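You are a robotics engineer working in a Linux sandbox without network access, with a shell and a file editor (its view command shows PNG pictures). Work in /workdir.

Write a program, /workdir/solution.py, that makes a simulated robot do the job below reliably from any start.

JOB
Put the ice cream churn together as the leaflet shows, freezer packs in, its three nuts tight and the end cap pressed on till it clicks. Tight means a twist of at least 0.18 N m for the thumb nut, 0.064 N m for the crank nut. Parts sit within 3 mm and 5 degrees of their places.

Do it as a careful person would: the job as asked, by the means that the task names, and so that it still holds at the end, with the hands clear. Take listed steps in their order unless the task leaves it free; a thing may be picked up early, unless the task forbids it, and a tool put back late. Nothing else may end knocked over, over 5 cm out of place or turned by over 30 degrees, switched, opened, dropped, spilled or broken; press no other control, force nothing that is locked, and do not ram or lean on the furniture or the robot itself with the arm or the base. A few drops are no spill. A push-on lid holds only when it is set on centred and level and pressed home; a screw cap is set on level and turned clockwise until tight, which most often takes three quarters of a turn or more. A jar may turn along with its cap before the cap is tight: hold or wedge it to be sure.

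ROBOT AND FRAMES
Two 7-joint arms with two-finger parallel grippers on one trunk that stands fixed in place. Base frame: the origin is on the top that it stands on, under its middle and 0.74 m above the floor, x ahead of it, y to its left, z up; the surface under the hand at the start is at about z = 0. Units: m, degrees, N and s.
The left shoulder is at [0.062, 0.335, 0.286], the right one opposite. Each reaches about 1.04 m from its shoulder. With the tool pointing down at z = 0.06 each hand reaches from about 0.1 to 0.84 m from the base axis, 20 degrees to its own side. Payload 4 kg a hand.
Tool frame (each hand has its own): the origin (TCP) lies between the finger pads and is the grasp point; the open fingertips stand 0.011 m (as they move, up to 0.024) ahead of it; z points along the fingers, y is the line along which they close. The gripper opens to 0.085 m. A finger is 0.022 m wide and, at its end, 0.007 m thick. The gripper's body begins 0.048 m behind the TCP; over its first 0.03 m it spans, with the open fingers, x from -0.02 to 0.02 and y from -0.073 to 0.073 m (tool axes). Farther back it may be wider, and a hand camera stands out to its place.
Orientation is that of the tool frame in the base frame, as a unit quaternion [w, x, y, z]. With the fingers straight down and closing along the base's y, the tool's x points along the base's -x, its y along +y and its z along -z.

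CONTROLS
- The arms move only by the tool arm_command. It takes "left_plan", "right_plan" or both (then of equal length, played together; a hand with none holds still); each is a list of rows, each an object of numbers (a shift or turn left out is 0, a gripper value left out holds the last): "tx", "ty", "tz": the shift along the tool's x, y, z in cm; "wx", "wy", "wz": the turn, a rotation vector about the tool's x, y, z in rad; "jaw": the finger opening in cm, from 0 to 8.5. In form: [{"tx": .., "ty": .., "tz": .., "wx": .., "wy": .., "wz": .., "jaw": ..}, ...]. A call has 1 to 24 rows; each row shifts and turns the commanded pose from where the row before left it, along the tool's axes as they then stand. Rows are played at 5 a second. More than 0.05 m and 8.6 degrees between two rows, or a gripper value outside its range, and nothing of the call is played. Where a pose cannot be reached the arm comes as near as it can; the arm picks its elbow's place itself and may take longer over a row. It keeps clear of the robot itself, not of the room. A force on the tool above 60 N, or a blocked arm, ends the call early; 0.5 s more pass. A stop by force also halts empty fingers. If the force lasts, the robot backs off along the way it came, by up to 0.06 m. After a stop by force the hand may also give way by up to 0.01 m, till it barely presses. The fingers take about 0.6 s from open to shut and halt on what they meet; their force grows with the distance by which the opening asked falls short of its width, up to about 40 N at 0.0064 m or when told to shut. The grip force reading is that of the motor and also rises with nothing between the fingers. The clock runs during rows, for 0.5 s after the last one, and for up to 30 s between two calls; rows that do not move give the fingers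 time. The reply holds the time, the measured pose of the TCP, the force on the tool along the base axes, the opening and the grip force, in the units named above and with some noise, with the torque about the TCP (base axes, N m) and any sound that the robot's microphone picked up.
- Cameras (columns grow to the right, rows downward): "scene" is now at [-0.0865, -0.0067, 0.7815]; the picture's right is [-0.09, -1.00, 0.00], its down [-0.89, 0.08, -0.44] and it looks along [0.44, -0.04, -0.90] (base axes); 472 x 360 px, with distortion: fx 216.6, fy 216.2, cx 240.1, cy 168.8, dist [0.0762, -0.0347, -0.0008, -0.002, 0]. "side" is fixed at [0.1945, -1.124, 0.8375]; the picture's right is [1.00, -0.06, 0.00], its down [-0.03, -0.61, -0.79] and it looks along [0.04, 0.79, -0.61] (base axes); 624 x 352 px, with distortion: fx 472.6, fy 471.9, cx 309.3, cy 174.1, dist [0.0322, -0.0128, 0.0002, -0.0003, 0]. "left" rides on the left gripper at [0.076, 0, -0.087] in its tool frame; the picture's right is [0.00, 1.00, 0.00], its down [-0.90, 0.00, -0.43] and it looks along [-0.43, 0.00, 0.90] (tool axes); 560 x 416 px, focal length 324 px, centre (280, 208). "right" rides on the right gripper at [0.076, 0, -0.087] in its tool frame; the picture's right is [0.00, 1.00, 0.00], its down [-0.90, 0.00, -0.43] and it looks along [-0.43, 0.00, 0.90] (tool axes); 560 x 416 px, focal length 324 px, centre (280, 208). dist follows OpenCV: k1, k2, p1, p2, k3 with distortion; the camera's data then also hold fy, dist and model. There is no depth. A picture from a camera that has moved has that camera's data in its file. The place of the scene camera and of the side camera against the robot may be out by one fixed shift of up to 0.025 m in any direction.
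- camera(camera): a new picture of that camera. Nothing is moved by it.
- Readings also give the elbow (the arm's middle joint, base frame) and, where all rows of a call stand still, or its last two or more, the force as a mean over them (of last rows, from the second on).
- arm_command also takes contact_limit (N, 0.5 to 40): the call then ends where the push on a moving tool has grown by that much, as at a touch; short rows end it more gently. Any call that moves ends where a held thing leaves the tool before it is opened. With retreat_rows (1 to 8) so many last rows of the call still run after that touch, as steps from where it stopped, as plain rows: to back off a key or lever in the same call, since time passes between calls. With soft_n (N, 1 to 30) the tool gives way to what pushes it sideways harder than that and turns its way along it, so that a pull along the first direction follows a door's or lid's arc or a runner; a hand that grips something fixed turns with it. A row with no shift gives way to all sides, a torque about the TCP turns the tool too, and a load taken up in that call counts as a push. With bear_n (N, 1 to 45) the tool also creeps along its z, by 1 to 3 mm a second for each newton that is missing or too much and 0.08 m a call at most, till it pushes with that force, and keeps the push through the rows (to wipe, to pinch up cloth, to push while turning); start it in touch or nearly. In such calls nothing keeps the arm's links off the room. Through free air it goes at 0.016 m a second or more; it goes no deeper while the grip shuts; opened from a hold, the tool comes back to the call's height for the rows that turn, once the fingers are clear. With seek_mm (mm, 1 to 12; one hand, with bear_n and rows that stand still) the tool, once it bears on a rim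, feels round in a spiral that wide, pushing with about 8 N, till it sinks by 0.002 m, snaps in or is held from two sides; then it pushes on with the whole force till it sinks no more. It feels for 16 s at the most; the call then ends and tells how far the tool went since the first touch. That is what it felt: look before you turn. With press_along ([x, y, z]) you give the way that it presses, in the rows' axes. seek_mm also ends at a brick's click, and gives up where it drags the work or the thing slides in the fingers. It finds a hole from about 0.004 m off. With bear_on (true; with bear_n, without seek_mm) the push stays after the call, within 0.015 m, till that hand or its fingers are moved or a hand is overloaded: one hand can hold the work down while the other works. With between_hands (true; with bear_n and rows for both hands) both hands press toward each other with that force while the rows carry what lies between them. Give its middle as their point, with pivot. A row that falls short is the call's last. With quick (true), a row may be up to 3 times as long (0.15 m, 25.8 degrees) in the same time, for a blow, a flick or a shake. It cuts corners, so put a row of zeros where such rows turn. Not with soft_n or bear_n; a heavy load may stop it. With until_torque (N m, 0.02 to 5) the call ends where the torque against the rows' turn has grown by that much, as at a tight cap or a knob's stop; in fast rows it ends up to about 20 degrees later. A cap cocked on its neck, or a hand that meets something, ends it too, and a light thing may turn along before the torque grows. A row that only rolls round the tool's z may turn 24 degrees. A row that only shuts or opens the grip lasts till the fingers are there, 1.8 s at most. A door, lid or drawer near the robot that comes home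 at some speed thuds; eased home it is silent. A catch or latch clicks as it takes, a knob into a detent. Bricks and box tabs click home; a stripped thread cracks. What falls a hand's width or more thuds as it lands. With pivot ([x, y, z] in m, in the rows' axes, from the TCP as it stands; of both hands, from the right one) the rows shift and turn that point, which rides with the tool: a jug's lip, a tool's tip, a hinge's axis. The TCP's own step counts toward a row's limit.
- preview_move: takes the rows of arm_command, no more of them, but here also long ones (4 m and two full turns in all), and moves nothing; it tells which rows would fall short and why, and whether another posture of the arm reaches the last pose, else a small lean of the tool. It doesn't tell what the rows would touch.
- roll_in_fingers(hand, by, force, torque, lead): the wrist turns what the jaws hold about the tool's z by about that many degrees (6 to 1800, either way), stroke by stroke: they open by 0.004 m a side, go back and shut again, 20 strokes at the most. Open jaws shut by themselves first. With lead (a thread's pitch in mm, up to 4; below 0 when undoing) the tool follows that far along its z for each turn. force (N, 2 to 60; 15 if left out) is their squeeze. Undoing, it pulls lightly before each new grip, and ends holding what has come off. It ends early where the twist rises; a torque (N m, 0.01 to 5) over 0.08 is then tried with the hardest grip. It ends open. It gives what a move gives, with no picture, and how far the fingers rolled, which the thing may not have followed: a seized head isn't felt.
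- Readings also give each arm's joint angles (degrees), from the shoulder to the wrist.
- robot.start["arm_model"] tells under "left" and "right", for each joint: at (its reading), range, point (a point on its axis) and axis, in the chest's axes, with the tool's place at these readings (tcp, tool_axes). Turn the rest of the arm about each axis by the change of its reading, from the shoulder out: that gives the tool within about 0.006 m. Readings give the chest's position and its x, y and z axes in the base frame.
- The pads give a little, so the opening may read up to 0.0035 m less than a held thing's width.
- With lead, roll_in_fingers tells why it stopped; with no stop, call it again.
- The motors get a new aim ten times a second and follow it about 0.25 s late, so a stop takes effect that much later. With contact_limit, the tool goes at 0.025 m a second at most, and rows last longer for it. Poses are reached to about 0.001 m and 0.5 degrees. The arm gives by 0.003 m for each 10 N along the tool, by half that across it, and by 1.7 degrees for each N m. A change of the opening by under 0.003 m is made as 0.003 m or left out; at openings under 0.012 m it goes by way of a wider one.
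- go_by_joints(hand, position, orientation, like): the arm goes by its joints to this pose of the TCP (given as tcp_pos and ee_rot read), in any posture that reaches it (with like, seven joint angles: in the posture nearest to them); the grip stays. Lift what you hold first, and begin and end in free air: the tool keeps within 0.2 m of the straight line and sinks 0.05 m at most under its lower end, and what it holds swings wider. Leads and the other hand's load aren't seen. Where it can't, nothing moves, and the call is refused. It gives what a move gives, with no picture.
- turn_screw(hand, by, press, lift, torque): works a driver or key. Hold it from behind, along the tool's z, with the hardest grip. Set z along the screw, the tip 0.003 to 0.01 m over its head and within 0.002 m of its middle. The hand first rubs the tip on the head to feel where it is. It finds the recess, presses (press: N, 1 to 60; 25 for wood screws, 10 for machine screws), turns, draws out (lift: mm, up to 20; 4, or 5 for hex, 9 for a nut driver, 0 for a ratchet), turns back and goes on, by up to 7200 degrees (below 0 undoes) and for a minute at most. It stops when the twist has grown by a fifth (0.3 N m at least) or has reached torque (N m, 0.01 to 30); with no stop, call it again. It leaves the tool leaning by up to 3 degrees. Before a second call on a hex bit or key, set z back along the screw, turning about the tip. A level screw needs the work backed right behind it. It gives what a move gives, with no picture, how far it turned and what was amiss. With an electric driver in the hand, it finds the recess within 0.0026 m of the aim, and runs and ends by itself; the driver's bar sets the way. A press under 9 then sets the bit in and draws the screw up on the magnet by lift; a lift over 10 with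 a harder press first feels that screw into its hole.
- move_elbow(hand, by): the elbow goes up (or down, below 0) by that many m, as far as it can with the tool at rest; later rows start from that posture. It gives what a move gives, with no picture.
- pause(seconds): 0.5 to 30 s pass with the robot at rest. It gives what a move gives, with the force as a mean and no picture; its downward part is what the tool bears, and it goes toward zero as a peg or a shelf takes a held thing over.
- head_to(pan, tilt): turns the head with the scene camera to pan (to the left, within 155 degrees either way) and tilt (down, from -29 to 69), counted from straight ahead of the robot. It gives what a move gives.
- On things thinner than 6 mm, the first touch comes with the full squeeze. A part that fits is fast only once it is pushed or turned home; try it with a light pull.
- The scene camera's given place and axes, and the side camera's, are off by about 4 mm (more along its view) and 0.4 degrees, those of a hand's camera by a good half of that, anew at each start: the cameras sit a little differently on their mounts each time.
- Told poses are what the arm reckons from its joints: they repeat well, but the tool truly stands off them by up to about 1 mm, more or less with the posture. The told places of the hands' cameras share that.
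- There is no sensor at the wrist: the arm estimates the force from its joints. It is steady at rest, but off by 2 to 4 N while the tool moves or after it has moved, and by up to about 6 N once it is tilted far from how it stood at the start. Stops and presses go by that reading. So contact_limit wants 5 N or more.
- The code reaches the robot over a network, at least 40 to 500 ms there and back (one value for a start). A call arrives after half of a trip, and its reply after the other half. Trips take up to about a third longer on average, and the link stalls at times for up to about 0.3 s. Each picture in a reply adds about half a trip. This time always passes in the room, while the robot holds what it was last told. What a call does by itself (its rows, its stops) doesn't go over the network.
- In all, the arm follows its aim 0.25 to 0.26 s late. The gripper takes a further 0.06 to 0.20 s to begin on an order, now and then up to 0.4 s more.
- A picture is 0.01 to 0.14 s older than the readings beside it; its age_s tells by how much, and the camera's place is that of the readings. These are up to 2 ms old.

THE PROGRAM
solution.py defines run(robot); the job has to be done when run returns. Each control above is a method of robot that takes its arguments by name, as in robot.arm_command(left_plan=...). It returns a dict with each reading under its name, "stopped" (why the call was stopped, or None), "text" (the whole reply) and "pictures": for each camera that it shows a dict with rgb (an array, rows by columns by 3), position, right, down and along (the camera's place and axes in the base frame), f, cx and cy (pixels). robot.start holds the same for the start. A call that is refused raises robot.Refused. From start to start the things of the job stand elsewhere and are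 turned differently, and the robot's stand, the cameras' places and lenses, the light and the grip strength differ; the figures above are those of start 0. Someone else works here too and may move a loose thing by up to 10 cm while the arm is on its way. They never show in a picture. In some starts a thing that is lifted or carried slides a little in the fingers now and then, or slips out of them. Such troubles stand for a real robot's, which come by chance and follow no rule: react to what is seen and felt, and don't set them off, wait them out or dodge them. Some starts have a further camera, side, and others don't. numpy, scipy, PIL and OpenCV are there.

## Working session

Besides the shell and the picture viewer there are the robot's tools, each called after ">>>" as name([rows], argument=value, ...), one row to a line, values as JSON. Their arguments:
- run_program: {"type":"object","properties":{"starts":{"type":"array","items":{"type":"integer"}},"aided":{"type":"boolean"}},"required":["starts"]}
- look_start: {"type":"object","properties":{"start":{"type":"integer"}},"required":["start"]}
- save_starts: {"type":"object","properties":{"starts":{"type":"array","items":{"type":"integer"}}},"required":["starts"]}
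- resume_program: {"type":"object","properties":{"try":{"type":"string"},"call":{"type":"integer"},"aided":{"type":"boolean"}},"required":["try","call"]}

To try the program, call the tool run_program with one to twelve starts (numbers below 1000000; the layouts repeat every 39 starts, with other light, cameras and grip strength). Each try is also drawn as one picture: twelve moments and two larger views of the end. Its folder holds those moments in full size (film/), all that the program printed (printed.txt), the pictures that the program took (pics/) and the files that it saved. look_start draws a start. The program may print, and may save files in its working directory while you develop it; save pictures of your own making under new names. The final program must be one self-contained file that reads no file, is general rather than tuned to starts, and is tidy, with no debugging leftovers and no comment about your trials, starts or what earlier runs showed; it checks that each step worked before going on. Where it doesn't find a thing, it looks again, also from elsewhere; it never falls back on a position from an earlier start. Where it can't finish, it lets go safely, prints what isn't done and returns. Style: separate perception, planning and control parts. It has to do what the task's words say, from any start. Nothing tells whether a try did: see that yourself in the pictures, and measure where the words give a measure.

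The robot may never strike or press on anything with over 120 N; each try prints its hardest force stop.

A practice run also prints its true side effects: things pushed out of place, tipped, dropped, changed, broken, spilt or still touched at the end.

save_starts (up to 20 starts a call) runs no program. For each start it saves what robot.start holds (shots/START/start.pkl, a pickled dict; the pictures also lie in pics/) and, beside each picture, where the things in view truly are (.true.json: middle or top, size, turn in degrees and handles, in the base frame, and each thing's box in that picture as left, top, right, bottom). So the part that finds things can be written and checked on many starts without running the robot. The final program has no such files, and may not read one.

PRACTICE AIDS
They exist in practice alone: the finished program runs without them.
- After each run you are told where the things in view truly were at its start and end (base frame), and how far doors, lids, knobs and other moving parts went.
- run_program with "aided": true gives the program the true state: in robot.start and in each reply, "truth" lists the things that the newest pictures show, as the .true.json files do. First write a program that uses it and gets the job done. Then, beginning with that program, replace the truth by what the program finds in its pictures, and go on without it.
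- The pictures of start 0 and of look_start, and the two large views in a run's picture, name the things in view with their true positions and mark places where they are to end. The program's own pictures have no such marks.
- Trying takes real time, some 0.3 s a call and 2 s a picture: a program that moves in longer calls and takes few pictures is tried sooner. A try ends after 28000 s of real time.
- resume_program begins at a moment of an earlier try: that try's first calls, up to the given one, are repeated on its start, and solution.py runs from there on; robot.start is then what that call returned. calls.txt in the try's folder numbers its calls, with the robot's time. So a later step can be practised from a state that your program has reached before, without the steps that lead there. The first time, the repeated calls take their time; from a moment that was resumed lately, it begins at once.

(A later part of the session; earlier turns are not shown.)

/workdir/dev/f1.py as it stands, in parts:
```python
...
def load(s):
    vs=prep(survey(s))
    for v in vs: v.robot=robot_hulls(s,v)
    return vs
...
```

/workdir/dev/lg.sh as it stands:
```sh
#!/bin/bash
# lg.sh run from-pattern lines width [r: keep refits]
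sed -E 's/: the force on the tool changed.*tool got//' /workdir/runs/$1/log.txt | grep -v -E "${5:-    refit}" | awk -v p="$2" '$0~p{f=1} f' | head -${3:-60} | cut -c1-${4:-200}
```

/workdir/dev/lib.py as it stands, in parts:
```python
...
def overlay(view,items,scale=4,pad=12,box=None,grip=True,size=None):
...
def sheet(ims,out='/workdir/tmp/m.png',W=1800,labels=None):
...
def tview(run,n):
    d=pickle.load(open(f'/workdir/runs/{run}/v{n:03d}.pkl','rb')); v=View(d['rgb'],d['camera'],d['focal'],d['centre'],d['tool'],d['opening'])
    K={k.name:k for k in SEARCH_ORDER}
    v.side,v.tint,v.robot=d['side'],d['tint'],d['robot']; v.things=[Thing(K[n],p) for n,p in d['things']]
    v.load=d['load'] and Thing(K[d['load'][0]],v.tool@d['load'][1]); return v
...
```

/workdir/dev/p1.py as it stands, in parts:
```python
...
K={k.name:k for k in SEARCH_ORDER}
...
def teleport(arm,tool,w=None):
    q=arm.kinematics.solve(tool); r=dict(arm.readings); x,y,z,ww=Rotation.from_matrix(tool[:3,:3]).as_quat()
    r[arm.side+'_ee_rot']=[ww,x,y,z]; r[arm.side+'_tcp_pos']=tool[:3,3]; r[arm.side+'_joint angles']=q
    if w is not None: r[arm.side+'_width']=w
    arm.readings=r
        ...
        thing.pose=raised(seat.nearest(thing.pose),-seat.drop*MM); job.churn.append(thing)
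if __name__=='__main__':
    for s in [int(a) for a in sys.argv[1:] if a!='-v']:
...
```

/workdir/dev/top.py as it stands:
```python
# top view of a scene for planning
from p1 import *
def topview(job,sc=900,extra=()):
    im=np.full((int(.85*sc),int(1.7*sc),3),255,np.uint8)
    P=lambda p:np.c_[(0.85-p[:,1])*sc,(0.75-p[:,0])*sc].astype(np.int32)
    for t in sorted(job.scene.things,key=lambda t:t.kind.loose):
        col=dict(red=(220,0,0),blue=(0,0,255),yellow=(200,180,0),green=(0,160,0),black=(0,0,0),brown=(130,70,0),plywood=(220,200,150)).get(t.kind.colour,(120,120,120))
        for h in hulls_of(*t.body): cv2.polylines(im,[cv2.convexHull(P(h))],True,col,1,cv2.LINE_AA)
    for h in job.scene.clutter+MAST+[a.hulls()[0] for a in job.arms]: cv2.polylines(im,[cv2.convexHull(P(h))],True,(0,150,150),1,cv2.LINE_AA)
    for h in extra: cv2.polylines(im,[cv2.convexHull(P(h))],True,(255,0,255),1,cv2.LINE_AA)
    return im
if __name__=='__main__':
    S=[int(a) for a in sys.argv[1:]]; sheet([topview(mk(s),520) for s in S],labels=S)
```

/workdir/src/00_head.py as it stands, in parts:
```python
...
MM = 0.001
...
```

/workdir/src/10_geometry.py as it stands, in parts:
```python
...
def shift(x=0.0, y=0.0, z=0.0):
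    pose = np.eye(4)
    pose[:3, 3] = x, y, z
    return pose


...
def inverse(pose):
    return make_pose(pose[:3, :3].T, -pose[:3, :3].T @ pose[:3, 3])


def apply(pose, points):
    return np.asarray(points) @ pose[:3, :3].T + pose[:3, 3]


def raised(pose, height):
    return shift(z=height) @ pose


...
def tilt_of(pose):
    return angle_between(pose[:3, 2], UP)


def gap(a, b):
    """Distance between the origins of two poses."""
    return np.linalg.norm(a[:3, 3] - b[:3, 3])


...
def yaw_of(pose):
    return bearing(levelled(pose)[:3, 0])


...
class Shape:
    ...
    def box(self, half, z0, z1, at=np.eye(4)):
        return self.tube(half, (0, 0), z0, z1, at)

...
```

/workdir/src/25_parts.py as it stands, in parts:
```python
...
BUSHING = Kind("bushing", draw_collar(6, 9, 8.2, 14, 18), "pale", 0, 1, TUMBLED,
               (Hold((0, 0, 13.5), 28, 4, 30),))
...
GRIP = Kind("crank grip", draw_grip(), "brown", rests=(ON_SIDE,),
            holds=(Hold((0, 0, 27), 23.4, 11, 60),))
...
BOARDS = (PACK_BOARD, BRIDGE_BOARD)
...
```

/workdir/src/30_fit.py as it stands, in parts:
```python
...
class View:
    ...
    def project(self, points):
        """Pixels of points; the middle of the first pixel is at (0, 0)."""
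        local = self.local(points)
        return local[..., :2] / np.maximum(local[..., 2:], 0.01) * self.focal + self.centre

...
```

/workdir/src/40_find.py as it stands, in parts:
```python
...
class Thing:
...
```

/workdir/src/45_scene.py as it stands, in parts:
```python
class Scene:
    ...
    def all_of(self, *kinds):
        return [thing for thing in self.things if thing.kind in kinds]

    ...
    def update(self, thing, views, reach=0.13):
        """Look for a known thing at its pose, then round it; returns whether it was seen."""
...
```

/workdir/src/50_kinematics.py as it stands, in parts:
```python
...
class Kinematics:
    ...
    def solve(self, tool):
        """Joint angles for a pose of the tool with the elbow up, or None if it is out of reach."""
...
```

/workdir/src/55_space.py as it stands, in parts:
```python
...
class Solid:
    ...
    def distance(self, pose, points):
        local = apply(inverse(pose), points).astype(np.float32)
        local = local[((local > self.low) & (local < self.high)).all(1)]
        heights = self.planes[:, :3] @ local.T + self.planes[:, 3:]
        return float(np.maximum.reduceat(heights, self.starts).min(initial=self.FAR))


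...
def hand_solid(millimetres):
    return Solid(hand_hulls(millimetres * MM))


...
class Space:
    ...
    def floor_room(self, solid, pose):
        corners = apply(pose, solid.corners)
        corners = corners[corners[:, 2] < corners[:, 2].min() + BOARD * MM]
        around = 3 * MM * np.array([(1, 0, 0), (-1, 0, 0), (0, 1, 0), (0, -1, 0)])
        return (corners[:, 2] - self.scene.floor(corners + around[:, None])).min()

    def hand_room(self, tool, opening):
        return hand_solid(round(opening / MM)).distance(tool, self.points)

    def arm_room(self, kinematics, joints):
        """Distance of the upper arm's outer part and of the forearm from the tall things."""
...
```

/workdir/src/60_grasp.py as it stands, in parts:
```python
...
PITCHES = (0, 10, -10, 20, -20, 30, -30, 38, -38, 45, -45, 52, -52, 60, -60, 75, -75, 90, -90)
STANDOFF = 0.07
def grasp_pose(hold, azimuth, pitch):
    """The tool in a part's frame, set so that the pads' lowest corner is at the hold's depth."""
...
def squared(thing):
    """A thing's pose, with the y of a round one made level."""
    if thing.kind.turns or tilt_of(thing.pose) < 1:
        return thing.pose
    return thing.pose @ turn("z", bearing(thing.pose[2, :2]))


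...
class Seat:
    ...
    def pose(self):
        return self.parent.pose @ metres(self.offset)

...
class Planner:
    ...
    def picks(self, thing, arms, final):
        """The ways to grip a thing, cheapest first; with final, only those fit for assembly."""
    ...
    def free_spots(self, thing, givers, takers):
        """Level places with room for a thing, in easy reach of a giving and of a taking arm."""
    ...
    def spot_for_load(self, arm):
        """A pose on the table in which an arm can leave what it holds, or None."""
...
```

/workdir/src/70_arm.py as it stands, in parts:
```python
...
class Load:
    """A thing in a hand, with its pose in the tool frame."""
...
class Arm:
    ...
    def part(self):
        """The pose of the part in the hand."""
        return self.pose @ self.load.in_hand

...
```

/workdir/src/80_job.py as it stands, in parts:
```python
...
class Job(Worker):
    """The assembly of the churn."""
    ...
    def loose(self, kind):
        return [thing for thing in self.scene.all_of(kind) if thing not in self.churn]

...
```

View /workdir/runs/013_start3/film.png

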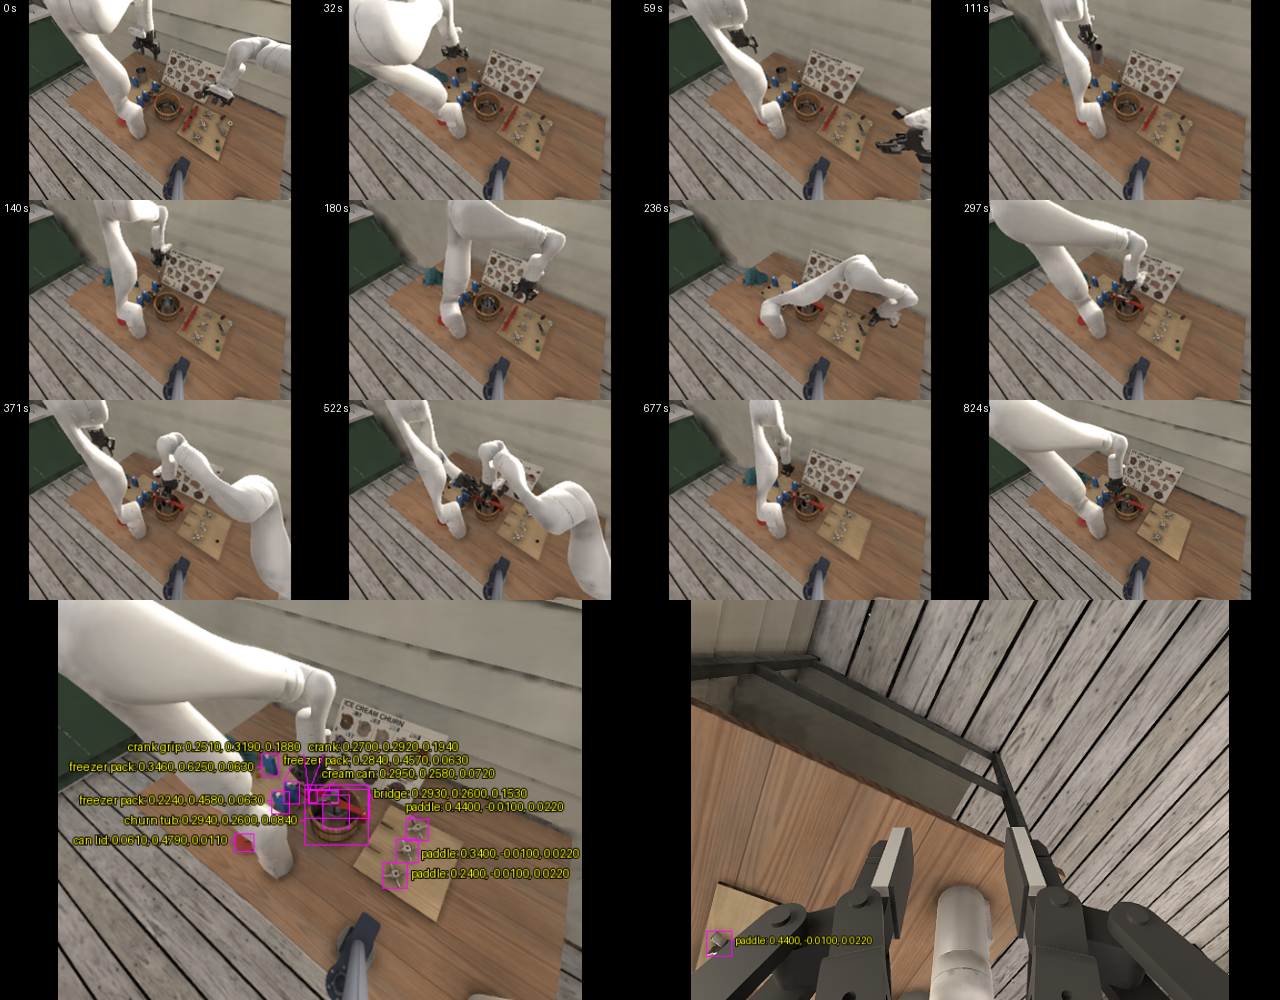

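```bash
cd /workdir; dev/lg.sh 013_start2 "step 1" 14 220 zzz; echo; dev/lg.sh 013_start8 "step 4" 48 170 "refit.*(can|tub)"; echo;  dev/lg.sh 013_start19 "step 6" 22 170; echo; dev/lg.sh 013_start5 "step 8" 16 170;  grep -A32 "step 8" runs/013_start3/log.txt | grep -E "refit|inhand" | head -14
```

```text
== step 1 can call 28 t 49 real 111 rss 197
  plan left [423.9 351.3 67.0] pitch 0 hold 3 cost 1 final 0.7s
  update v13 can True [0.1 0.0 0.0][-0.0 0.0 -0.0] tilt 0.000327 score 0.894
  plan left [424.0 351.3 67.0] pitch 0 hold 3 cost 0.378 final 0.7s
  close left w 4.4
  grip 37 w 4.4 [-0.5 -0.9 0.3][0.3 -0.1 0.2]
  inhand v14 [-0.0 -0.8 0.2][0.8 0.1 0.0] sup 0.833 456
    refit v14 tub [0.1 0.8 -0.0][0.0 0.0 -0.1] sup 0.746 454
  # 43 arm_ l {'contact_limit': 7} F [0.7 3.1 1.3]  stopped in row 19 (left hand): the held thing left the tool; the commanded pose is now the measured one
  TROUBLE 43 v14 the can slipped out of the fingers
  TROUBLE 118 v46 the can is nowhere to be seen
== step 1 can call 118 t 214 real 303 rss 255
  TROUBLE 186 v74 the can is nowhere to be seen
== step 1 can call 186 t 320 real 413 rss 274

== step 4 bushing call 89 t 172 real 305 rss 208
  plan right [211.3 -437.7 18.4] pitch 0 hold 0 cost 2.77 final 0.6s
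  update v25 bushing True [0.7 -2.2 -9.7][5.2 -15.5 60.0] tilt 0.000132 score 0.723
  plan right [209.6 -439.5 9.0] pitch -30 hold 0 cost 6.59 final 0.4s
  update v26 bushing True [-2.6 -5.6 0.0][-0.0 0.0 -59.3] tilt 0.000208 score 0.686
  plan right [207.1 -445.1 9.0] pitch -30 hold 0 cost 8.26 final 0.4s
  update v27 bushing True [-2.5 5.5 -0.0][0.0 0.0 39.9] tilt 0.000167 score 0.646
  plan left [204.5 -439.6 9.0] pitch -30 hold 0 cost 6.87 final 0.5s
  update v28 bushing True [4.9 -5.1 0.0][-0.0 0.0 0.0] tilt 0.000591 score 0.704
  plan right [209.5 -444.6 9.0] pitch -20 hold 0 cost 6.81 final 0.3s
  update v29 bushing True [-1.0 4.5 0.0][0.0 -0.0 20.4] tilt 5.72e-05 score 0.693
  TROUBLE 110 v29 the bushing is hard to make out
== step 4 bushing call 110 t 220 real 356 rss 209
  plan right [208.4 -440.1 9.0] pitch -30 hold 0 cost 6.81 final 0.4s
  update v30 bushing True [-1.4 -4.9 -0.0][-0.0 -0.0 -77.9] tilt 0.00036 score 0.713
  plan right [207.0 -445.0 9.0] pitch -30 hold 0 cost 9.1 final 0.4s
  close right w 27.6
  grip 116 w 27.6 [-0.3 -0.2 0.5][0.4 0.0 -0.0]
  inhand v31 [3.5 -0.3 -10.3][0.1 -1.5 0.0] sup 0.59 179
    refit v31 shaft [-0.2 -0.0 0.0][-0.0 0.0 0.7] sup 0.751 110
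    refit v31 bridge [-1.1 -0.1 0.0][-0.0 -0.0 0.1] sup 0.664 303
  # 124 arm_ r {'contact_limit': 7} F [-1.5 -0.1 1.1]  stopped in row 4 (right hand)
  lower False short 6.61 [0.7 0.2 6.6][-0.0 -0.2 -0.0]
  inhand v32 [2.1 0.2 -2.9][0.2 3.3 -0.0] sup 0.693 188
    refit v32 shaft [-0.4 0.1 0.0][0.0 0.0 1.3] sup 0.731 117
    refit v32 bridge [-0.3 0.1 0.0][-0.0 -0.0 2.4] sup 0.676 313
  # 132 arm_ r {'contact_limit': 7} F [-0.9 1.9 1.3]  stopped in row 4 (right hand)
  lower False short 7.41 [0.5 0.7 7.4][0.1 0.2 0.0]
  # 133 arm_ r {'bear_n': 9, 'seek_mm': 3} F [-1.3 2.9 10.8]  the right tool went since the first touch: [0.0019, -0.0004, 0.0]
  press 9 False [2.2 -0.2 -0.3][-0.0 -0.5 0.3]
  inhand v33 [0.1 -0.1 -2.2][0.1 -2.5 0.0] sup 0.706 189
    refit v33 shaft [0.1 -0.2 0.0][0.0 0.0 -1.8] sup 0.72 125
    refit v33 bridge [1.1 -0.8 0.0][-0.0 -0.0 -2.4] sup 0.678 303
  # 142 arm_ r {'contact_limit': 7} F [-1.7 1.6 0.7]  stopped in row 3 (right hand)
  lower False short 9.6 [0.9 0.6 9.6][-0.1 0.1 0.0]
  # 143 arm_ r {'bear_n': 9, 'seek_mm': 6} F [-1.6 -2.3 8.7]  the right tool went since the first touch: [-0.007, 0.0053, -0.0001]
  press 9 False [-7.0 5.2 -0.6][-0.3 -0.2 -1.6]
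  TROUBLE 144 v33 the bushing does not go into its place
  TROUBLE 144 v33 there is no room for the bushing
  TROUBLE 144 v33 there is no room for the bushing
  TROUBLE 144 v33 there is no room for the bushing
  TROUBLE 144 v33 there is no room for the bushing
  TROUBLE 144 v33 there is no room for the bushing
  TROUBLE 144 v33 there is no room for the bushing
  TROUBLE 144 v33 there is no room for the bushing
  TROUBLE 144 v33 there is no room for the bushing
  TROUBLE 144 v33 there is no room for the bushing
== end 144 t 309 real 617 rss 209

== step 6 crank grip call 131 t 257 real 441 rss 204
  plan left [498.0 -94.6 11.2] pitch -60 hold 0 cost 7.45 final 0.2s
  update v33 crank grip True [0.0 -1.5 0.5][7.4 -0.7 -1.3] tilt 89.7 score 0.744
  update v34 crank grip True [0.2 -0.4 -0.1][6.8 -0.2 -0.5] tilt 90 score 0.762
  plan left [498.3 -95.8 11.0] pitch -60 hold 0 cost 7.16 final 0.2s
  close left w 24
  grip 141 w 24 [0.8 0.1 -0.3][0.4 0.3 -0.3]
  # 143 go_b l {} F [1.5 -2.9 -0.4]  heard: thud, thud|stopped (left hand): the held thing left the tool; the commanded pose is now the measured one
  TROUBLE 143 v34 the crank grip slipped out of the fingers
  found v38 crank grip [450.7 -28.1 19.6] tilt 91.7 0.756
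== step 6 crank grip call 152 t 295 real 486 rss 204
  plan NONE 0.8s
  TROUBLE 152 v38 the crank grip cannot be gripped where it lies
== step 6 crank grip call 152 t 295 real 487 rss 204
  plan NONE 0.8s
  TROUBLE 152 v38 the crank grip cannot be gripped where it lies
== step 6 crank grip call 152 t 295 real 488 rss 204
  plan NONE 0.9s
  TROUBLE 152 v38 the crank grip cannot be gripped where it lies
== step 6 crank grip call 152 t 295 real 489 rss 204
  plan NONE 0.8s
  TROUBLE 152 v38 the crank grip cannot be gripped where it lies

== step 8 end cap call 213 t 583 real 1322 rss 211
  plan right [418.4 -279.6 8.7] pitch 45 hold 0 cost 11.5 to [410.0 -300.0 0.0] tilt 0 0.9s
  update v48 end cap True [0.4 0.4 -0.2][-1.6 2.9 -1.2] tilt 87.9 score 0.642
  plan right [418.7 -279.1 8.8] pitch 45 hold 0 cost 11.1 to [410.0 -300.0 0.0] tilt 0 1.3s
  close right w 17.5
  grip 221 w 17.5 [-0.2 -0.1 -0.0][-0.1 -0.2 0.0]
  REFUSED go_by_joints it found no way there; nothing moved
  TROUBLE 223 v48 the right arm refused a move: it found no way there; nothing moved
  REFUSED go_by_joints it found no way there; nothing moved
  TROUBLE 224 v48 the right arm refused a move: it found no way there; nothing moved
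  inhand v49 [-0.2 -0.1 -0.6][0.1 1.1 -0.0] sup 0.897 112
  # 230 arm_ r {'contact_limit': 7} F [-0.8 -0.2 1.3]  stopped in row 6 (right hand)
== step 8 end cap call 232 t 623 real 1378 rss 211
  plan right [410.0 -300.0 7.2] pitch 0 hold 0 cost 1.1 final 0.3s
  update v50 end cap True [0.8 0.0 0.0][0.0 -0.0 -0.0] tilt 7.79e-05 score 0.812
  plan right [410.8 -300.0 7.2] pitch 0 hold 0 cost 0.9 final 0.3s
  inhand v47 [-1.5 0.0 0.9][-0.0 -1.0 -0.0] sup 0.688 115
    refit v47 tub [0.0 0.5 -0.0][0.0 -0.0 -0.1] sup 0.638 377
    refit v47 can [0.1 -0.3 0.0][0.0 -0.0 -0.0] sup 0.735 202
    refit v47 shaft [0.2 0.0 -0.0][-0.0 -0.0 -2.9] sup 0.649 65
    refit v47 bridge [0.1 -0.1 -0.0][0.0 0.0 0.0] sup 0.715 353
    refit v47 crank [-0.1 0.1 -0.1][0.2 -0.2 -0.3] sup 0.689 198
  inhand v48 [-0.2 0.0 -2.9][-0.1 -1.6 0.0] sup 0.527 117
  inhand v50 [-0.8 -0.0 0.9][-0.1 -0.9 0.0] sup 0.686 117
    refit v50 tub [-0.2 -0.1 -0.0][0.0 -0.0 -0.0] sup 0.643 370
    refit v50 can [-0.7 -0.4 0.0][0.0 -0.0 0.0] sup 0.744 227
    refit v50 shaft [-1.0 -0.3 0.0][-0.0 -0.0 3.2] sup 0.587 61
    refit v50 bridge [-0.3 0.8 -0.0][0.0 0.0 -0.0] sup 0.71 353
    refit v50 crank [-0.1 1.8 -0.2][0.3 0.7 3.0] sup 0.64 193
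  inhand v51 [-2.1 -0.3 -1.2][-0.1 2.6 -0.0] sup 0.536 111
```

```bash
cd /workdir/dev; export OMP_NUM_THREADS=1 OPENBLAS_NUM_THREADS=1; cat >> lib.py <<'E'
def zoom(run,n,name=None,size=400,pad=25,ov=True,pose=None):
    v=tview(run,n); c=[t for t in v.things if t.kind.name==name]
    t=min(c,key=lambda t:gap(t.pose,v.tool)) if c else v.load
    if pose is not None: t=Thing(t.kind,pose)
    p=v.project(apply(t.pose,t.kind.shape.corners)); box=np.r_[np.maximum(p.min(0)-pad,0),np.minimum(p.max(0)+pad,[560,416])].astype(int)
    if ov: return overlay(v,[t.body],box=box,size=size)
    im=v.rgb[box[1]:box[3],box[0]:box[2]]; s=size/max(im.shape[:2]); return cv2.resize(im,None,fx=s,fy=s,interpolation=cv2.INTER_CUBIC)
E
python - <<'E'
from lib import *
ims=[zoom('013_start8',n,'bushing',290) for n in(25,26,28,30)]+[zoom('013_start8',25,'bushing',290,ov=False),zoom('013_start8',31,None,290)]
ims+=[zoom('013_start3',47,'crank',430,pad=30),zoom('013_start3',47,'crank',430,pad=30,ov=False),zoom('013_start3',47,None,430),zoom('013_start19',38,'crank',430,pad=500,ov=False)]
sheet(ims,W=1800)
E
```

```text
(no output)
```

View /workdir/tmp/m.png

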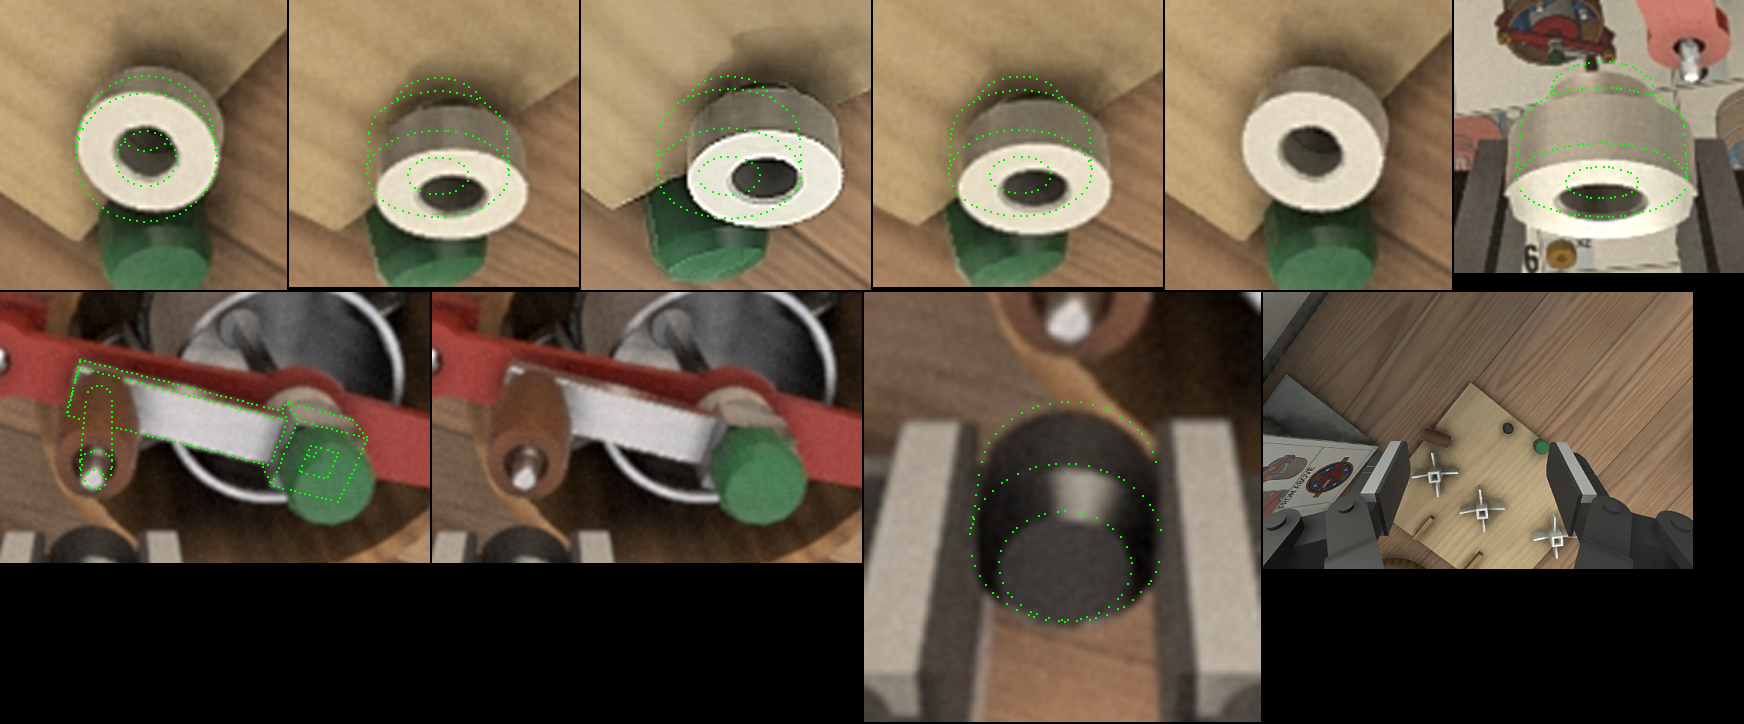

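```bash
cd /workdir/dev; export OMP_NUM_THREADS=1 OPENBLAS_NUM_THREADS=1; cat >> p1.py <<'E'
def state(run,name):
    st=pickle.load(open(f'/workdir/runs/{run}/state{name}.pkl','rb'))
    job=Job(types.SimpleNamespace(start=st['start']))
    job.scene.things+=[Thing(K[n],p,s) for n,p,s in st['things']]; job.churn=[job.scene.things[i] for i in st['churn']]
    job.scene.clutter,job.scene.table=st['clutter'],st['table']
    for a,d in zip(job.arms,st['arms']): a.camera.__dict__.update(d['cam']); a.readings=d['readings']
    return job
E
python - <<'E'
s=open('p1.py').read(); a=s.index("if __name__"); b=s.index("def state"); open('p1.py','w').write(s[:a]+s[b:]+s[a:b])
E
python - <<'E'
from top import *
ims=[]
for n in(8,10):
    v=tview('013_start8',n); j=state('013_start8','04'); ims.append(overlay(v,[t.body for t in j.scene.all_of(*BOARDS)],scale=1,box=np.array([0,0,560,416])))
ims+=[topview(j,480),topview(state('013_start19','06r'),480)]
sheet(ims,W=1650)
print([(t.kind.name,t.pose[:3,3],yaw_of(t.pose),t.score) for t in j.scene.all_of(*BOARDS)])
E
cd ..; for s in 0 3 5 6 8 11 19; do awk '/== step/{k=$4 $5} /  grip /{g=1} /inhand/{if(g)print k,$0; g=0}' runs/013_start$s/log.txt; done | sed 's/call//; s/inhand//' | sort | awk '{printf "%s | ",$0} NR%2==0{print ""}'
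```

```text
[('pack board', array([ 0.341 ,  0.2506, -0.    ]), np.float64(0.2738808584753619), np.float64(0.6878373088084957)), ('bridge board', array([ 0.3409,  0.2557, -0.    ]), np.float64(-179.76388804238414), np.float64(0.7123158856872783))]
bridge    v22 [0.2 0.0 -0.3][-0.1 -0.1 -0.1] sup 0.811 287 | bridge    v22 [0.2 0.0 -1.0][0.1 0.1 0.1] sup 0.812 352 | 
bridge    v22 [0.6 0.0 -1.2][0.0 -0.0 0.2] sup 0.682 343 | bridge    v22 [0.8 0.0 -0.9][-0.0 0.3 0.0] sup 0.792 349 | 
bridge    v23 [0.5 -0.0 -0.7][-0.0 -0.0 0.0] sup 0.8 352 | bridge    v23 [0.5 0.0 -1.3][-0.0 0.3 0.1] sup 0.802 331 | 
bridge    v23 [0.6 -0.1 -0.8][-0.0 0.4 0.0] sup 0.775 355 | bushing    v26 [0.1 -0.0 -0.6][-0.1 -0.9 -0.0] sup 0.627 172 | 
bushing    v26 [0.3 0.0 0.5][-0.0 -0.4 0.0] sup 0.72 164 | bushing    v26 [0.9 0.1 -1.1][0.0 2.9 0.0] sup 0.775 160 | 
bushing    v27 [-0.1 -0.0 0.7][-0.0 2.8 0.0] sup 0.749 177 | bushing    v27 [0.0 -0.0 -0.8][0.0 -2.4 -0.0] sup 0.73 169 | 
bushing    v27 [0.1 0.0 -0.0][0.0 -0.4 -0.0] sup 0.738 146 | bushing    v29 [0.6 -0.0 -0.1][-0.0 -0.5 -0.0] sup 0.757 166 | 
bushing    v31 [3.5 -0.3 -10.3][0.1 -1.5 0.0] sup 0.59 179 | can    v14 [-0.1 -0.9 0.2][0.2 -0.0 0.0] sup 0.763 448 | 
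can    v14 [-0.8 -1.0 -0.0][-0.1 0.1 0.0] sup 0.792 438 | can    v14 [0.2 -0.7 0.5][0.3 -0.1 -0.0] sup 0.828 459 | 
can    v14 [0.4 -1.0 -0.3][0.3 0.0 -0.0] sup 0.87 446 | can    v14 [0.5 -0.7 -0.4][0.2 0.1 -0.0] sup 0.839 453 | 
can    v14 [0.6 -0.8 -0.0][0.8 0.3 -0.0] sup 0.709 464 | can    v15 [-0.3 0.8 0.9][-0.3 -0.2 -0.0] sup 0.86 459 | 
crank    v30 [-0.1 -0.1 -0.2][0.2 1.2 0.2] sup 0.768 207 | crank    v30 [-0.6 0.0 -0.4][-0.0 1.1 -0.1] sup 0.626 214 | 
crank    v30 [-1.2 0.1 0.4][0.2 -0.2 0.1] sup 0.708 348 | crank    v32 [-0.5 0.3 -0.8][0.2 -0.2 0.2] sup 0.596 439 | 
crank    v32 [-1.0 0.2 0.5][-0.6 -1.4 0.1] sup 0.669 423 | crank    v33 [-1.0 -0.0 -0.2][0.2 -0.6 -0.0] sup 0.634 422 | 
crankgrip    v34 [-0.7 -0.1 0.1][0.1 0.4 0.0] sup 0.643 217 | crankgrip    v34 [0.1 0.1 -1.0][-0.1 -0.0 -0.0] sup 0.721 207 | 
crankgrip    v36 [-0.0 0.0 -0.9][0.1 0.1 0.0] sup 0.703 215 | crankgrip    v36 [0.3 0.0 0.0][-0.1 -0.1 0.0] sup 0.712 209 | 
crankgrip    v37 [0.2 -0.1 -0.2][-0.1 0.1 -0.0] sup 0.719 200 | cranknut    v38 [-0.5 0.1 0.4][0.0 -0.2 0.0] sup 0.779 153 | 
cranknut    v38 [0.3 -0.1 -0.1][0.1 -0.4 -0.0] sup 0.742 169 | cranknut    v40 [0.1 0.0 -0.5][-0.0 -0.6 0.0] sup 0.786 171 | 
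cranknut    v40 [0.8 0.0 0.2][-0.0 -0.3 0.0] sup 0.777 169 | cranknut    v41 [-1.0 -0.0 -0.1][0.0 0.1 -0.0] sup 0.76 146 | 
cranknut    v41 [0.3 0.1 -0.8][-0.1 -0.0 -0.0] sup 0.716 169 | cranknut    v42 [0.6 -0.0 -0.8][0.1 -0.1 -0.0] sup 0.698 172 | 
cranknut    v43 [-0.1 0.0 -0.9][0.0 -0.0 -0.0] sup 0.781 163 | endcap    v47 [-1.5 0.0 0.9][-0.0 -1.0 -0.0] sup 0.688 115 | 
endcap    v49 [-0.2 -0.1 -0.6][0.1 1.1 -0.0] sup 0.897 112 | endcap    v50 [-0.8 -0.0 0.9][-0.1 -0.9 0.0] sup 0.686 117 | 
endcap    v50 [-0.8 -0.1 0.5][0.0 -0.4 -0.0] sup 0.857 115 | endcap    v51 [-0.2 0.0 0.5][0.0 -0.2 0.0] sup 0.858 114 | 
endcap    v51 [-0.4 0.0 0.5][0.0 -0.5 0.0] sup 0.815 124 | endcap    v52 [-0.6 0.0 0.4][0.0 -0.5 -0.0] sup 0.822 126 | 
endcap    v53 [-0.8 -0.0 1.0][0.0 -0.1 0.0] sup 0.823 117 | endcap    v53 [-1.1 0.0 1.4][-0.0 -0.2 0.0] sup 0.699 115 | 
endcap    v56 [-0.6 -0.1 -1.3][-0.0 2.6 0.0] sup 0.557 110 | endcap    v59 [-1.4 0.1 -3.8][0.0 0.2 -0.0] sup 0.522 101 | 
endcap    v72 [-2.4 0.1 -1.3][0.0 4.8 0.0] sup 0.445 96 | shaft    v18 [-0.1 0.0 -0.2][-0.1 -0.2 -0.0] sup 0.673 228 | 
shaft    v18 [-0.4 -0.1 -0.5][-0.2 0.3 0.0] sup 0.792 233 | shaft    v18 [-0.4 0.0 -0.7][-0.0 0.4 0.0] sup 0.746 256 | 
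shaft    v18 [0.1 0.0 -1.0][0.1 0.4 0.0] sup 0.738 237 | shaft    v18 [0.3 0.0 0.2][0.2 0.1 0.0] sup 0.737 229 | 
shaft    v19 [-0.1 0.2 -0.3][-0.1 0.2 -0.0] sup 0.774 219 | shaft    v19 [0.1 -0.1 0.1][-0.0 -0.2 -0.0] sup 0.734 223 | 
```

View /workdir/tmp/m.png

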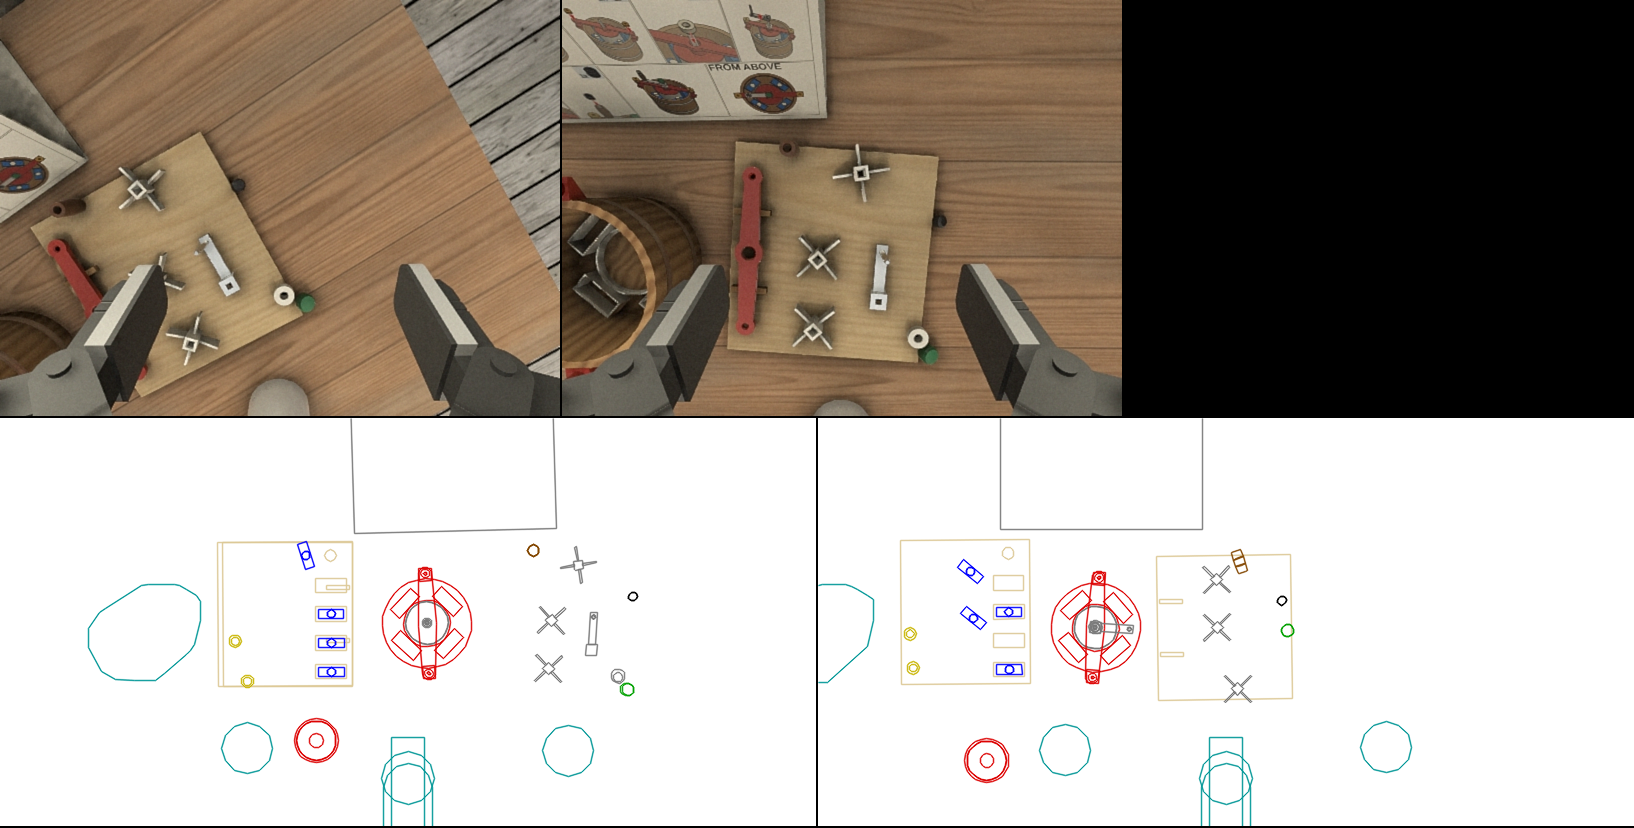

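```bash
cd /workdir/dev; export OMP_NUM_THREADS=1 OPENBLAS_NUM_THREADS=1; cat >> lib.py <<'E'
def sub(f,a,b,n=1):
    f='/workdir/src/'+f; s=open(f).read(); assert s.count(a)>=1,(f,a); assert n==0 or s.count(a)==n,(f,a,s.count(a)); open(f,'w').write(s.replace(a,b))
E
cat > ed.py <<'E'
def sub(f,a,b,n=1):
    import glob
    f,=glob.glob('/workdir/src/'+f+'*'); s=open(f).read(); assert s.count(a)>=1,(f,a); assert n==0 or s.count(a)==n,(f,a,s.count(a)); open(f,'w').write(s.replace(a,b))
def between(f,a,b,new):
    """replace from the start of a up to (not including) b"""
    import glob
    f,=glob.glob('/workdir/src/'+f+'*'); s=open(f).read(); assert s.count(a)==1,(f,a,s.count(a)); i=s.index(a); j=s.index(b,i+1) if b else len(s); open(f,'w').write(s[:i]+new+s[j:])
E
cat > w3.py <<'E'
from p1 import *
def why(job,t,ymax=.2):
  pl=job.planner; part=squared(t); own=apply(part,t.kind.shape.fine)
  for arm in job.arms:
    space=pl.space(arm,t.middle,[t])
    for hi,hold in enumerate(t.kind.holds):
      for az,pitch in itertools.product(hold.azimuths,PITCHES):
        tool=part@grasp_pose(hold,az,pitch); slope=180-tilt_of(tool)
        if slope>62 or abs(tool[2,1])>ymax: continue
        qs=[arm.kinematics.solve(p) for p in(tool,tool@shift(z=-STANDOFF),raised(tool,.06))]
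        if qs[0] is None: continue
        fl=space.floor_room(hand_solid(round(hold.width)),tool); tool=raised(tool,max(.0012-fl,0))
        print(arm.side,hi,az,pitch,f'slope {slope:.0f}',[int(q is not None) for q in qs],f'arm {space.arm_room(arm.kinematics,qs[0])*1000:.0f} floor {fl*1000:.1f}','hand',[round(space.hand_room(tool@shift(z=-b),(hold.width+8)*MM)*1000) for b in(0,.02,.045,.07)],'own',round(hand_solid(round(hold.width+8)).distance(tool,own)*1000))
if __name__=='__main__':
    job=state('013_start19','06r'); t=job.loose(GRIP)[0]; print(t.pose); why(job,t); print(len(job.planner.picks(t,job.arms,False)))
    job=state('013_start8','04r'); v=tview('013_start8',33); arm=job.arms[1]; teleport(arm,v.tool,0.0276); t=job.loose(BUSHING)[0]; job.scene.things.remove(t)
    arm.load=Load(t,BUSHING.holds[0],inverse(v.tool)@v.load.pose); print(arm.load.in_hand)
    sp=job.planner.free_spots(Thing(BUSHING,arm.part),[arm],[arm]); print(np.array(sp)[:5]); print(job.planner.spot_for_load(arm))
E
python w3.py
```

```text
[[ 0.3358  0.001  -0.9419  0.4719]
 [-0.938  -0.0907 -0.3345 -0.0206]
 [-0.0857  0.9959 -0.0295  0.0202]
 [ 0.      0.      0.      1.    ]]
left 0 90 30 slope 62 [1, 1, 1] arm 53 floor -33.9 hand [10, 10, 10, 23] own 9
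left 0 90 38 slope 54 [1, 1, 1] arm 51 floor -15.5 hand [0, 10, 11, 29] own 4
left 0 90 45 slope 47 [1, 1, 1] arm 50 floor -2.8 hand [-2, 9, 17, 25] own 4
left 0 90 52 slope 40 [1, 1, 1] arm 49 floor -2.3 hand [-2, 9, 19, 29] own 4
left 0 90 60 slope 32 [1, 1, 1] arm 49 floor -1.5 hand [-2, 8, 20, 30] own 4
left 0 90 75 slope 17 [1, 1, 1] arm 50 floor 0.6 hand [-3, 6, 22, 30] own 4
left 0 90 90 slope 2 [1, 1, 1] arm 51 floor 3.1 hand [-3, 5, 24, 30] own 4
left 0 270 -30 slope 62 [1, 1, 1] arm 53 floor -2.9 hand [-2, 6, 12, 18] own 4
left 0 270 -38 slope 54 [1, 1, 1] arm 51 floor -3.0 hand [-2, 9, 14, 22] own 4
left 0 270 -45 slope 47 [1, 1, 1] arm 50 floor -2.8 hand [-2, 9, 17, 25] own 4
left 0 270 -52 slope 40 [1, 1, 1] arm 49 floor -2.3 hand [-2, 9, 19, 29] own 4
left 0 270 -60 slope 32 [1, 1, 1] arm 49 floor -1.5 hand [-2, 8, 20, 30] own 4
left 0 270 -75 slope 17 [1, 1, 1] arm 50 floor 0.6 hand [-3, 6, 22, 30] own 4
left 0 270 -90 slope 2 [1, 1, 1] arm 51 floor 3.1 hand [-3, 5, 24, 30] own 4
right 0 90 75 slope 17 [1, 1, 1] arm 54 floor 0.6 hand [-3, 6, 22, 30] own 4
right 0 90 90 slope 2 [1, 1, 1] arm 51 floor 3.1 hand [-3, 5, 24, 30] own 4
right 0 270 -45 slope 47 [1, 0, 1] arm 49 floor -2.8 hand [-2, 9, 17, 25] own 4
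right 0 270 -52 slope 40 [1, 0, 1] arm 51 floor -2.3 hand [-2, 9, 19, 29] own 4
right 0 270 -60 slope 32 [1, 1, 1] arm 53 floor -1.5 hand [-2, 8, 20, 30] own 4
right 0 270 -75 slope 17 [1, 1, 1] arm 54 floor 0.6 hand [-3, 6, 22, 30] own 4
right 0 270 -90 slope 2 [1, 1, 1] arm 51 floor 3.1 hand [-3, 5, 24, 30] own 4
0
[[ 0.6039 -0.6006 -0.5241  0.0181]
 [-0.7055 -0.7087 -0.0009 -0.0002]
 [-0.3709  0.3703 -0.8517  0.0212]
 [ 0.      0.      0.      1.    ]]
[[ 0.55 -0.44  0.  ]
 [ 0.49 -0.5   0.  ]
 [ 0.29 -0.54  0.  ]
 [ 0.55 -0.52  0.  ]
 [ 0.45 -0.56  0.  ]]
[[-0.9397 -0.342   0.      0.55  ]
 [ 0.342  -0.9397  0.     -0.44  ]
 [ 0.      0.      1.      0.    ]
 [ 0.      0.      0.      1.    ]]
```

```bash
cd /workdir; sed -n '219,229p' runs/013_start5/calls.txt | cut -c1-330; for s in 0 3 5 6 8 11 19; do awk '/== step/{if(last)print last; last=""} /refit/{last=$0}' runs/013_start$s/log.txt; done | sed 's/ *refit //' | sort -k2 | awk '{printf "%s | ",$0} NR%3==0{print ""}'; echo; cat runs/013_start*/log.txt | grep -E "lower" | sed 's/  lower //; s/ short//' | awk '{printf "%s %s | ",$1,$2}'
```

```text
219 599.9 s arm_command
220 601.5 s arm_command
221 602.7 s arm_command
222 604.0 s arm_command
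223 606.2 s arm_command
224 615.5 s go_by_joints
225 616.7 s arm_command
226 616.8 s camera
227 618.9 s arm_command
228 621.0 s arm_command
229 622.0 s arm_command
v24 bridge [-0.0 -0.5 1.1][-0.3 -0.1 0.0] sup 0.847 369 | v25 bridge [-0.0 0.4 0.4][-0.1 -0.0 0.0] sup 0.844 307 | v24 bridge [0.0 -0.4 0.8][-0.4 -0.2 -0.0] sup 0.757 339 | 
v25 bridge [0.3 0.0 0.8][0.0 -0.3 0.0] sup 0.839 372 | v25 bridge [0.3 0.1 0.8][0.1 -0.2 0.0] sup 0.852 363 | v24 bridge [0.6 -0.0 0.6][0.1 -0.1 -0.0] sup 0.81 258 | 
v24 bridge [1.2 0.0 0.6][0.0 0.3 0.0] sup 0.842 308 | v28 bushing [-0.1 0.2 1.0][0.3 0.0 -0.0] sup 0.864 109 | v28 bushing [0.2 -1.3 2.0][0.4 0.2 -0.0] sup 0.766 113 | 
v29 bushing [0.4 0.4 0.8][-0.3 -0.3 -0.0] sup 0.867 110 | v31 bushing [0.5 0.1 1.2][0.3 -0.3 0.0] sup 0.833 111 | v28 bushing [0.6 -0.1 0.8][-0.2 -0.2 -0.0] sup 0.896 110 | 
v30 bushing [0.7 -0.1 1.1][-0.0 0.0 -0.0] sup 0.886 105 | v16 can [-0.1 0.1 0.5][0.0 0.1 0.0] sup 0.872 459 | v17 can [-0.2 -0.2 0.4][-0.0 0.2 0.0] sup 0.875 439 | 
v16 can [0.1 0.3 0.5][0.1 0.1 -0.0] sup 0.904 447 | v16 can [0.4 -0.3 0.5][-0.1 -0.1 -0.0] sup 0.736 443 | v17 can [0.4 0.0 0.6][0.0 -0.1 0.0] sup 0.859 458 | 
v16 can [0.6 -0.2 0.7][-0.1 -0.2 -0.0] sup 0.868 443 | v16 can [0.6 -0.2 0.8][-0.1 -0.1 0.0] sup 0.902 427 | v32 crank [-0.0 -0.0 0.0][-0.1 -0.0 0.0] sup 0.808 289 | 
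v34 crank [-0.0 0.1 -0.0][0.1 0.1 -0.0] sup 0.747 347 | v51 crank [-0.0 0.1 -0.1][0.1 -0.1 -0.4] sup 0.813 205 | v34 crank [-0.0 0.2 -0.2][0.3 0.2 -0.0] sup 0.8 338 | 
v47 crank [-0.1 0.1 -0.1][0.2 -0.2 -0.3] sup 0.689 198 | v50 crank [-0.1 1.8 -0.2][0.3 0.7 3.0] sup 0.64 193 | v52 crank [-0.9 -1.0 -0.3][-0.5 0.3 1.0] sup 0.754 204 | 
v35 crank [0.0 -0.2 0.1][-0.9 -0.2 0.0] sup 0.745 347 | v32 crank [0.0 1.1 0.8][2.2 0.0 -0.1] sup 0.77 272 | v50 crank [0.1 -0.1 -0.3][0.5 0.1 0.0] sup 0.743 203 | 
v32 crank [0.2 -1.6 1.6][-2.4 -0.2 0.0] sup 0.688 273 | v53 crank [0.5 0.6 0.5][-0.8 0.2 4.8] sup 0.685 185 | v51 crank [0.6 -0.5 -0.8][-1.3 -0.7 0.2] sup 0.749 199 | 
v53 crank [1.1 1.0 -0.1][0.0 0.2 -0.1] sup 0.74 221 | v38 crank grip [-0.1 1.1 0.5][1.1 -0.5 -0.0] sup 0.812 132 | v36 crank grip [-0.2 -1.9 -0.4][-1.4 -0.1 0.0] sup 0.639 133 | 
v39 crank grip [-0.4 -0.8 1.0][-0.5 0.1 -0.0] sup 0.759 140 | v38 crank grip [-0.4 0.3 0.5][1.6 -0.5 -0.0] sup 0.786 129 | v36 crank grip [-0.7 -0.5 0.7][-0.5 0.6 -0.0] sup 0.771 136 | 
v50 crank nut [-0.1 -0.7 1.0][0.2 -0.1 0.0] sup 0.834 126 | v45 crank nut [0.1 0.7 1.2][-0.3 -0.2 -0.0] sup 0.727 131 | v47 crank nut [0.3 0.4 1.4][-0.4 -0.2 0.0] sup 0.8 133 | 
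v48 crank nut [0.3 0.7 1.1][-0.2 0.1 0.0] sup 0.714 134 | v49 crank nut [0.4 -1.1 0.6][-0.6 -0.6 -0.0] sup 0.706 134 | v20 shaft [-0.2 0.2 -0.1][0.1 0.1 -0.0] sup 0.8 170 | 
v21 shaft [-0.4 -0.3 -0.1][-0.1 0.2 0.2] sup 0.824 171 | v20 shaft [-0.4 0.2 -0.1][0.1 0.2 -0.1] sup 0.862 177 | v20 shaft [0.2 -0.2 -0.3][-0.1 -0.1 0.0] sup 0.728 170 | 
v20 shaft [0.3 -0.5 -0.1][-0.2 -0.1 -0.3] sup 0.854 170 | v21 shaft [0.3 0.2 0.1][0.1 -0.1 0.1] sup 0.763 172 | v20 shaft [0.5 0.3 0.0][0.1 -0.2 -0.3] sup 0.782 170 | 

True 0.563 | True 0.722 | True 0.637 | False 6.88 | True 0.854 | True 0.943 | True -1.97 | True 8.23 | True -0.665 | False 6.93 | True 0.475 | True 0.185 | True -0.0368 | True 0.328 | True 0.479 | True -1.93 | True 8.19 | True -0.724 | True -1.16 | True -0.074 | True 0.95 | True -0.439 | True -0.0866 | True 0.433 | True 0.477 | True 0.334 | True 0.611 | True 1 | True 0.459 | True -2.69 | True 7.62 | True 4.96 | True 4.25 | True 3.56 | True 6.08 | True 0.0996 | True 0.036 | True 0.407 | True 1.44 | True -0.234 | True -2.34 | True 8.01 | True -0.655 | True -0.143 | True -2.37 | True 0.00325 | True -0.0883 | True 0.456 | True -2.4 | True 7.86 | True -1.49 | True 0.395 | True -2.48 | True 0.362 | False 6.61 | False 7.41 | False 9.6 | 
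```

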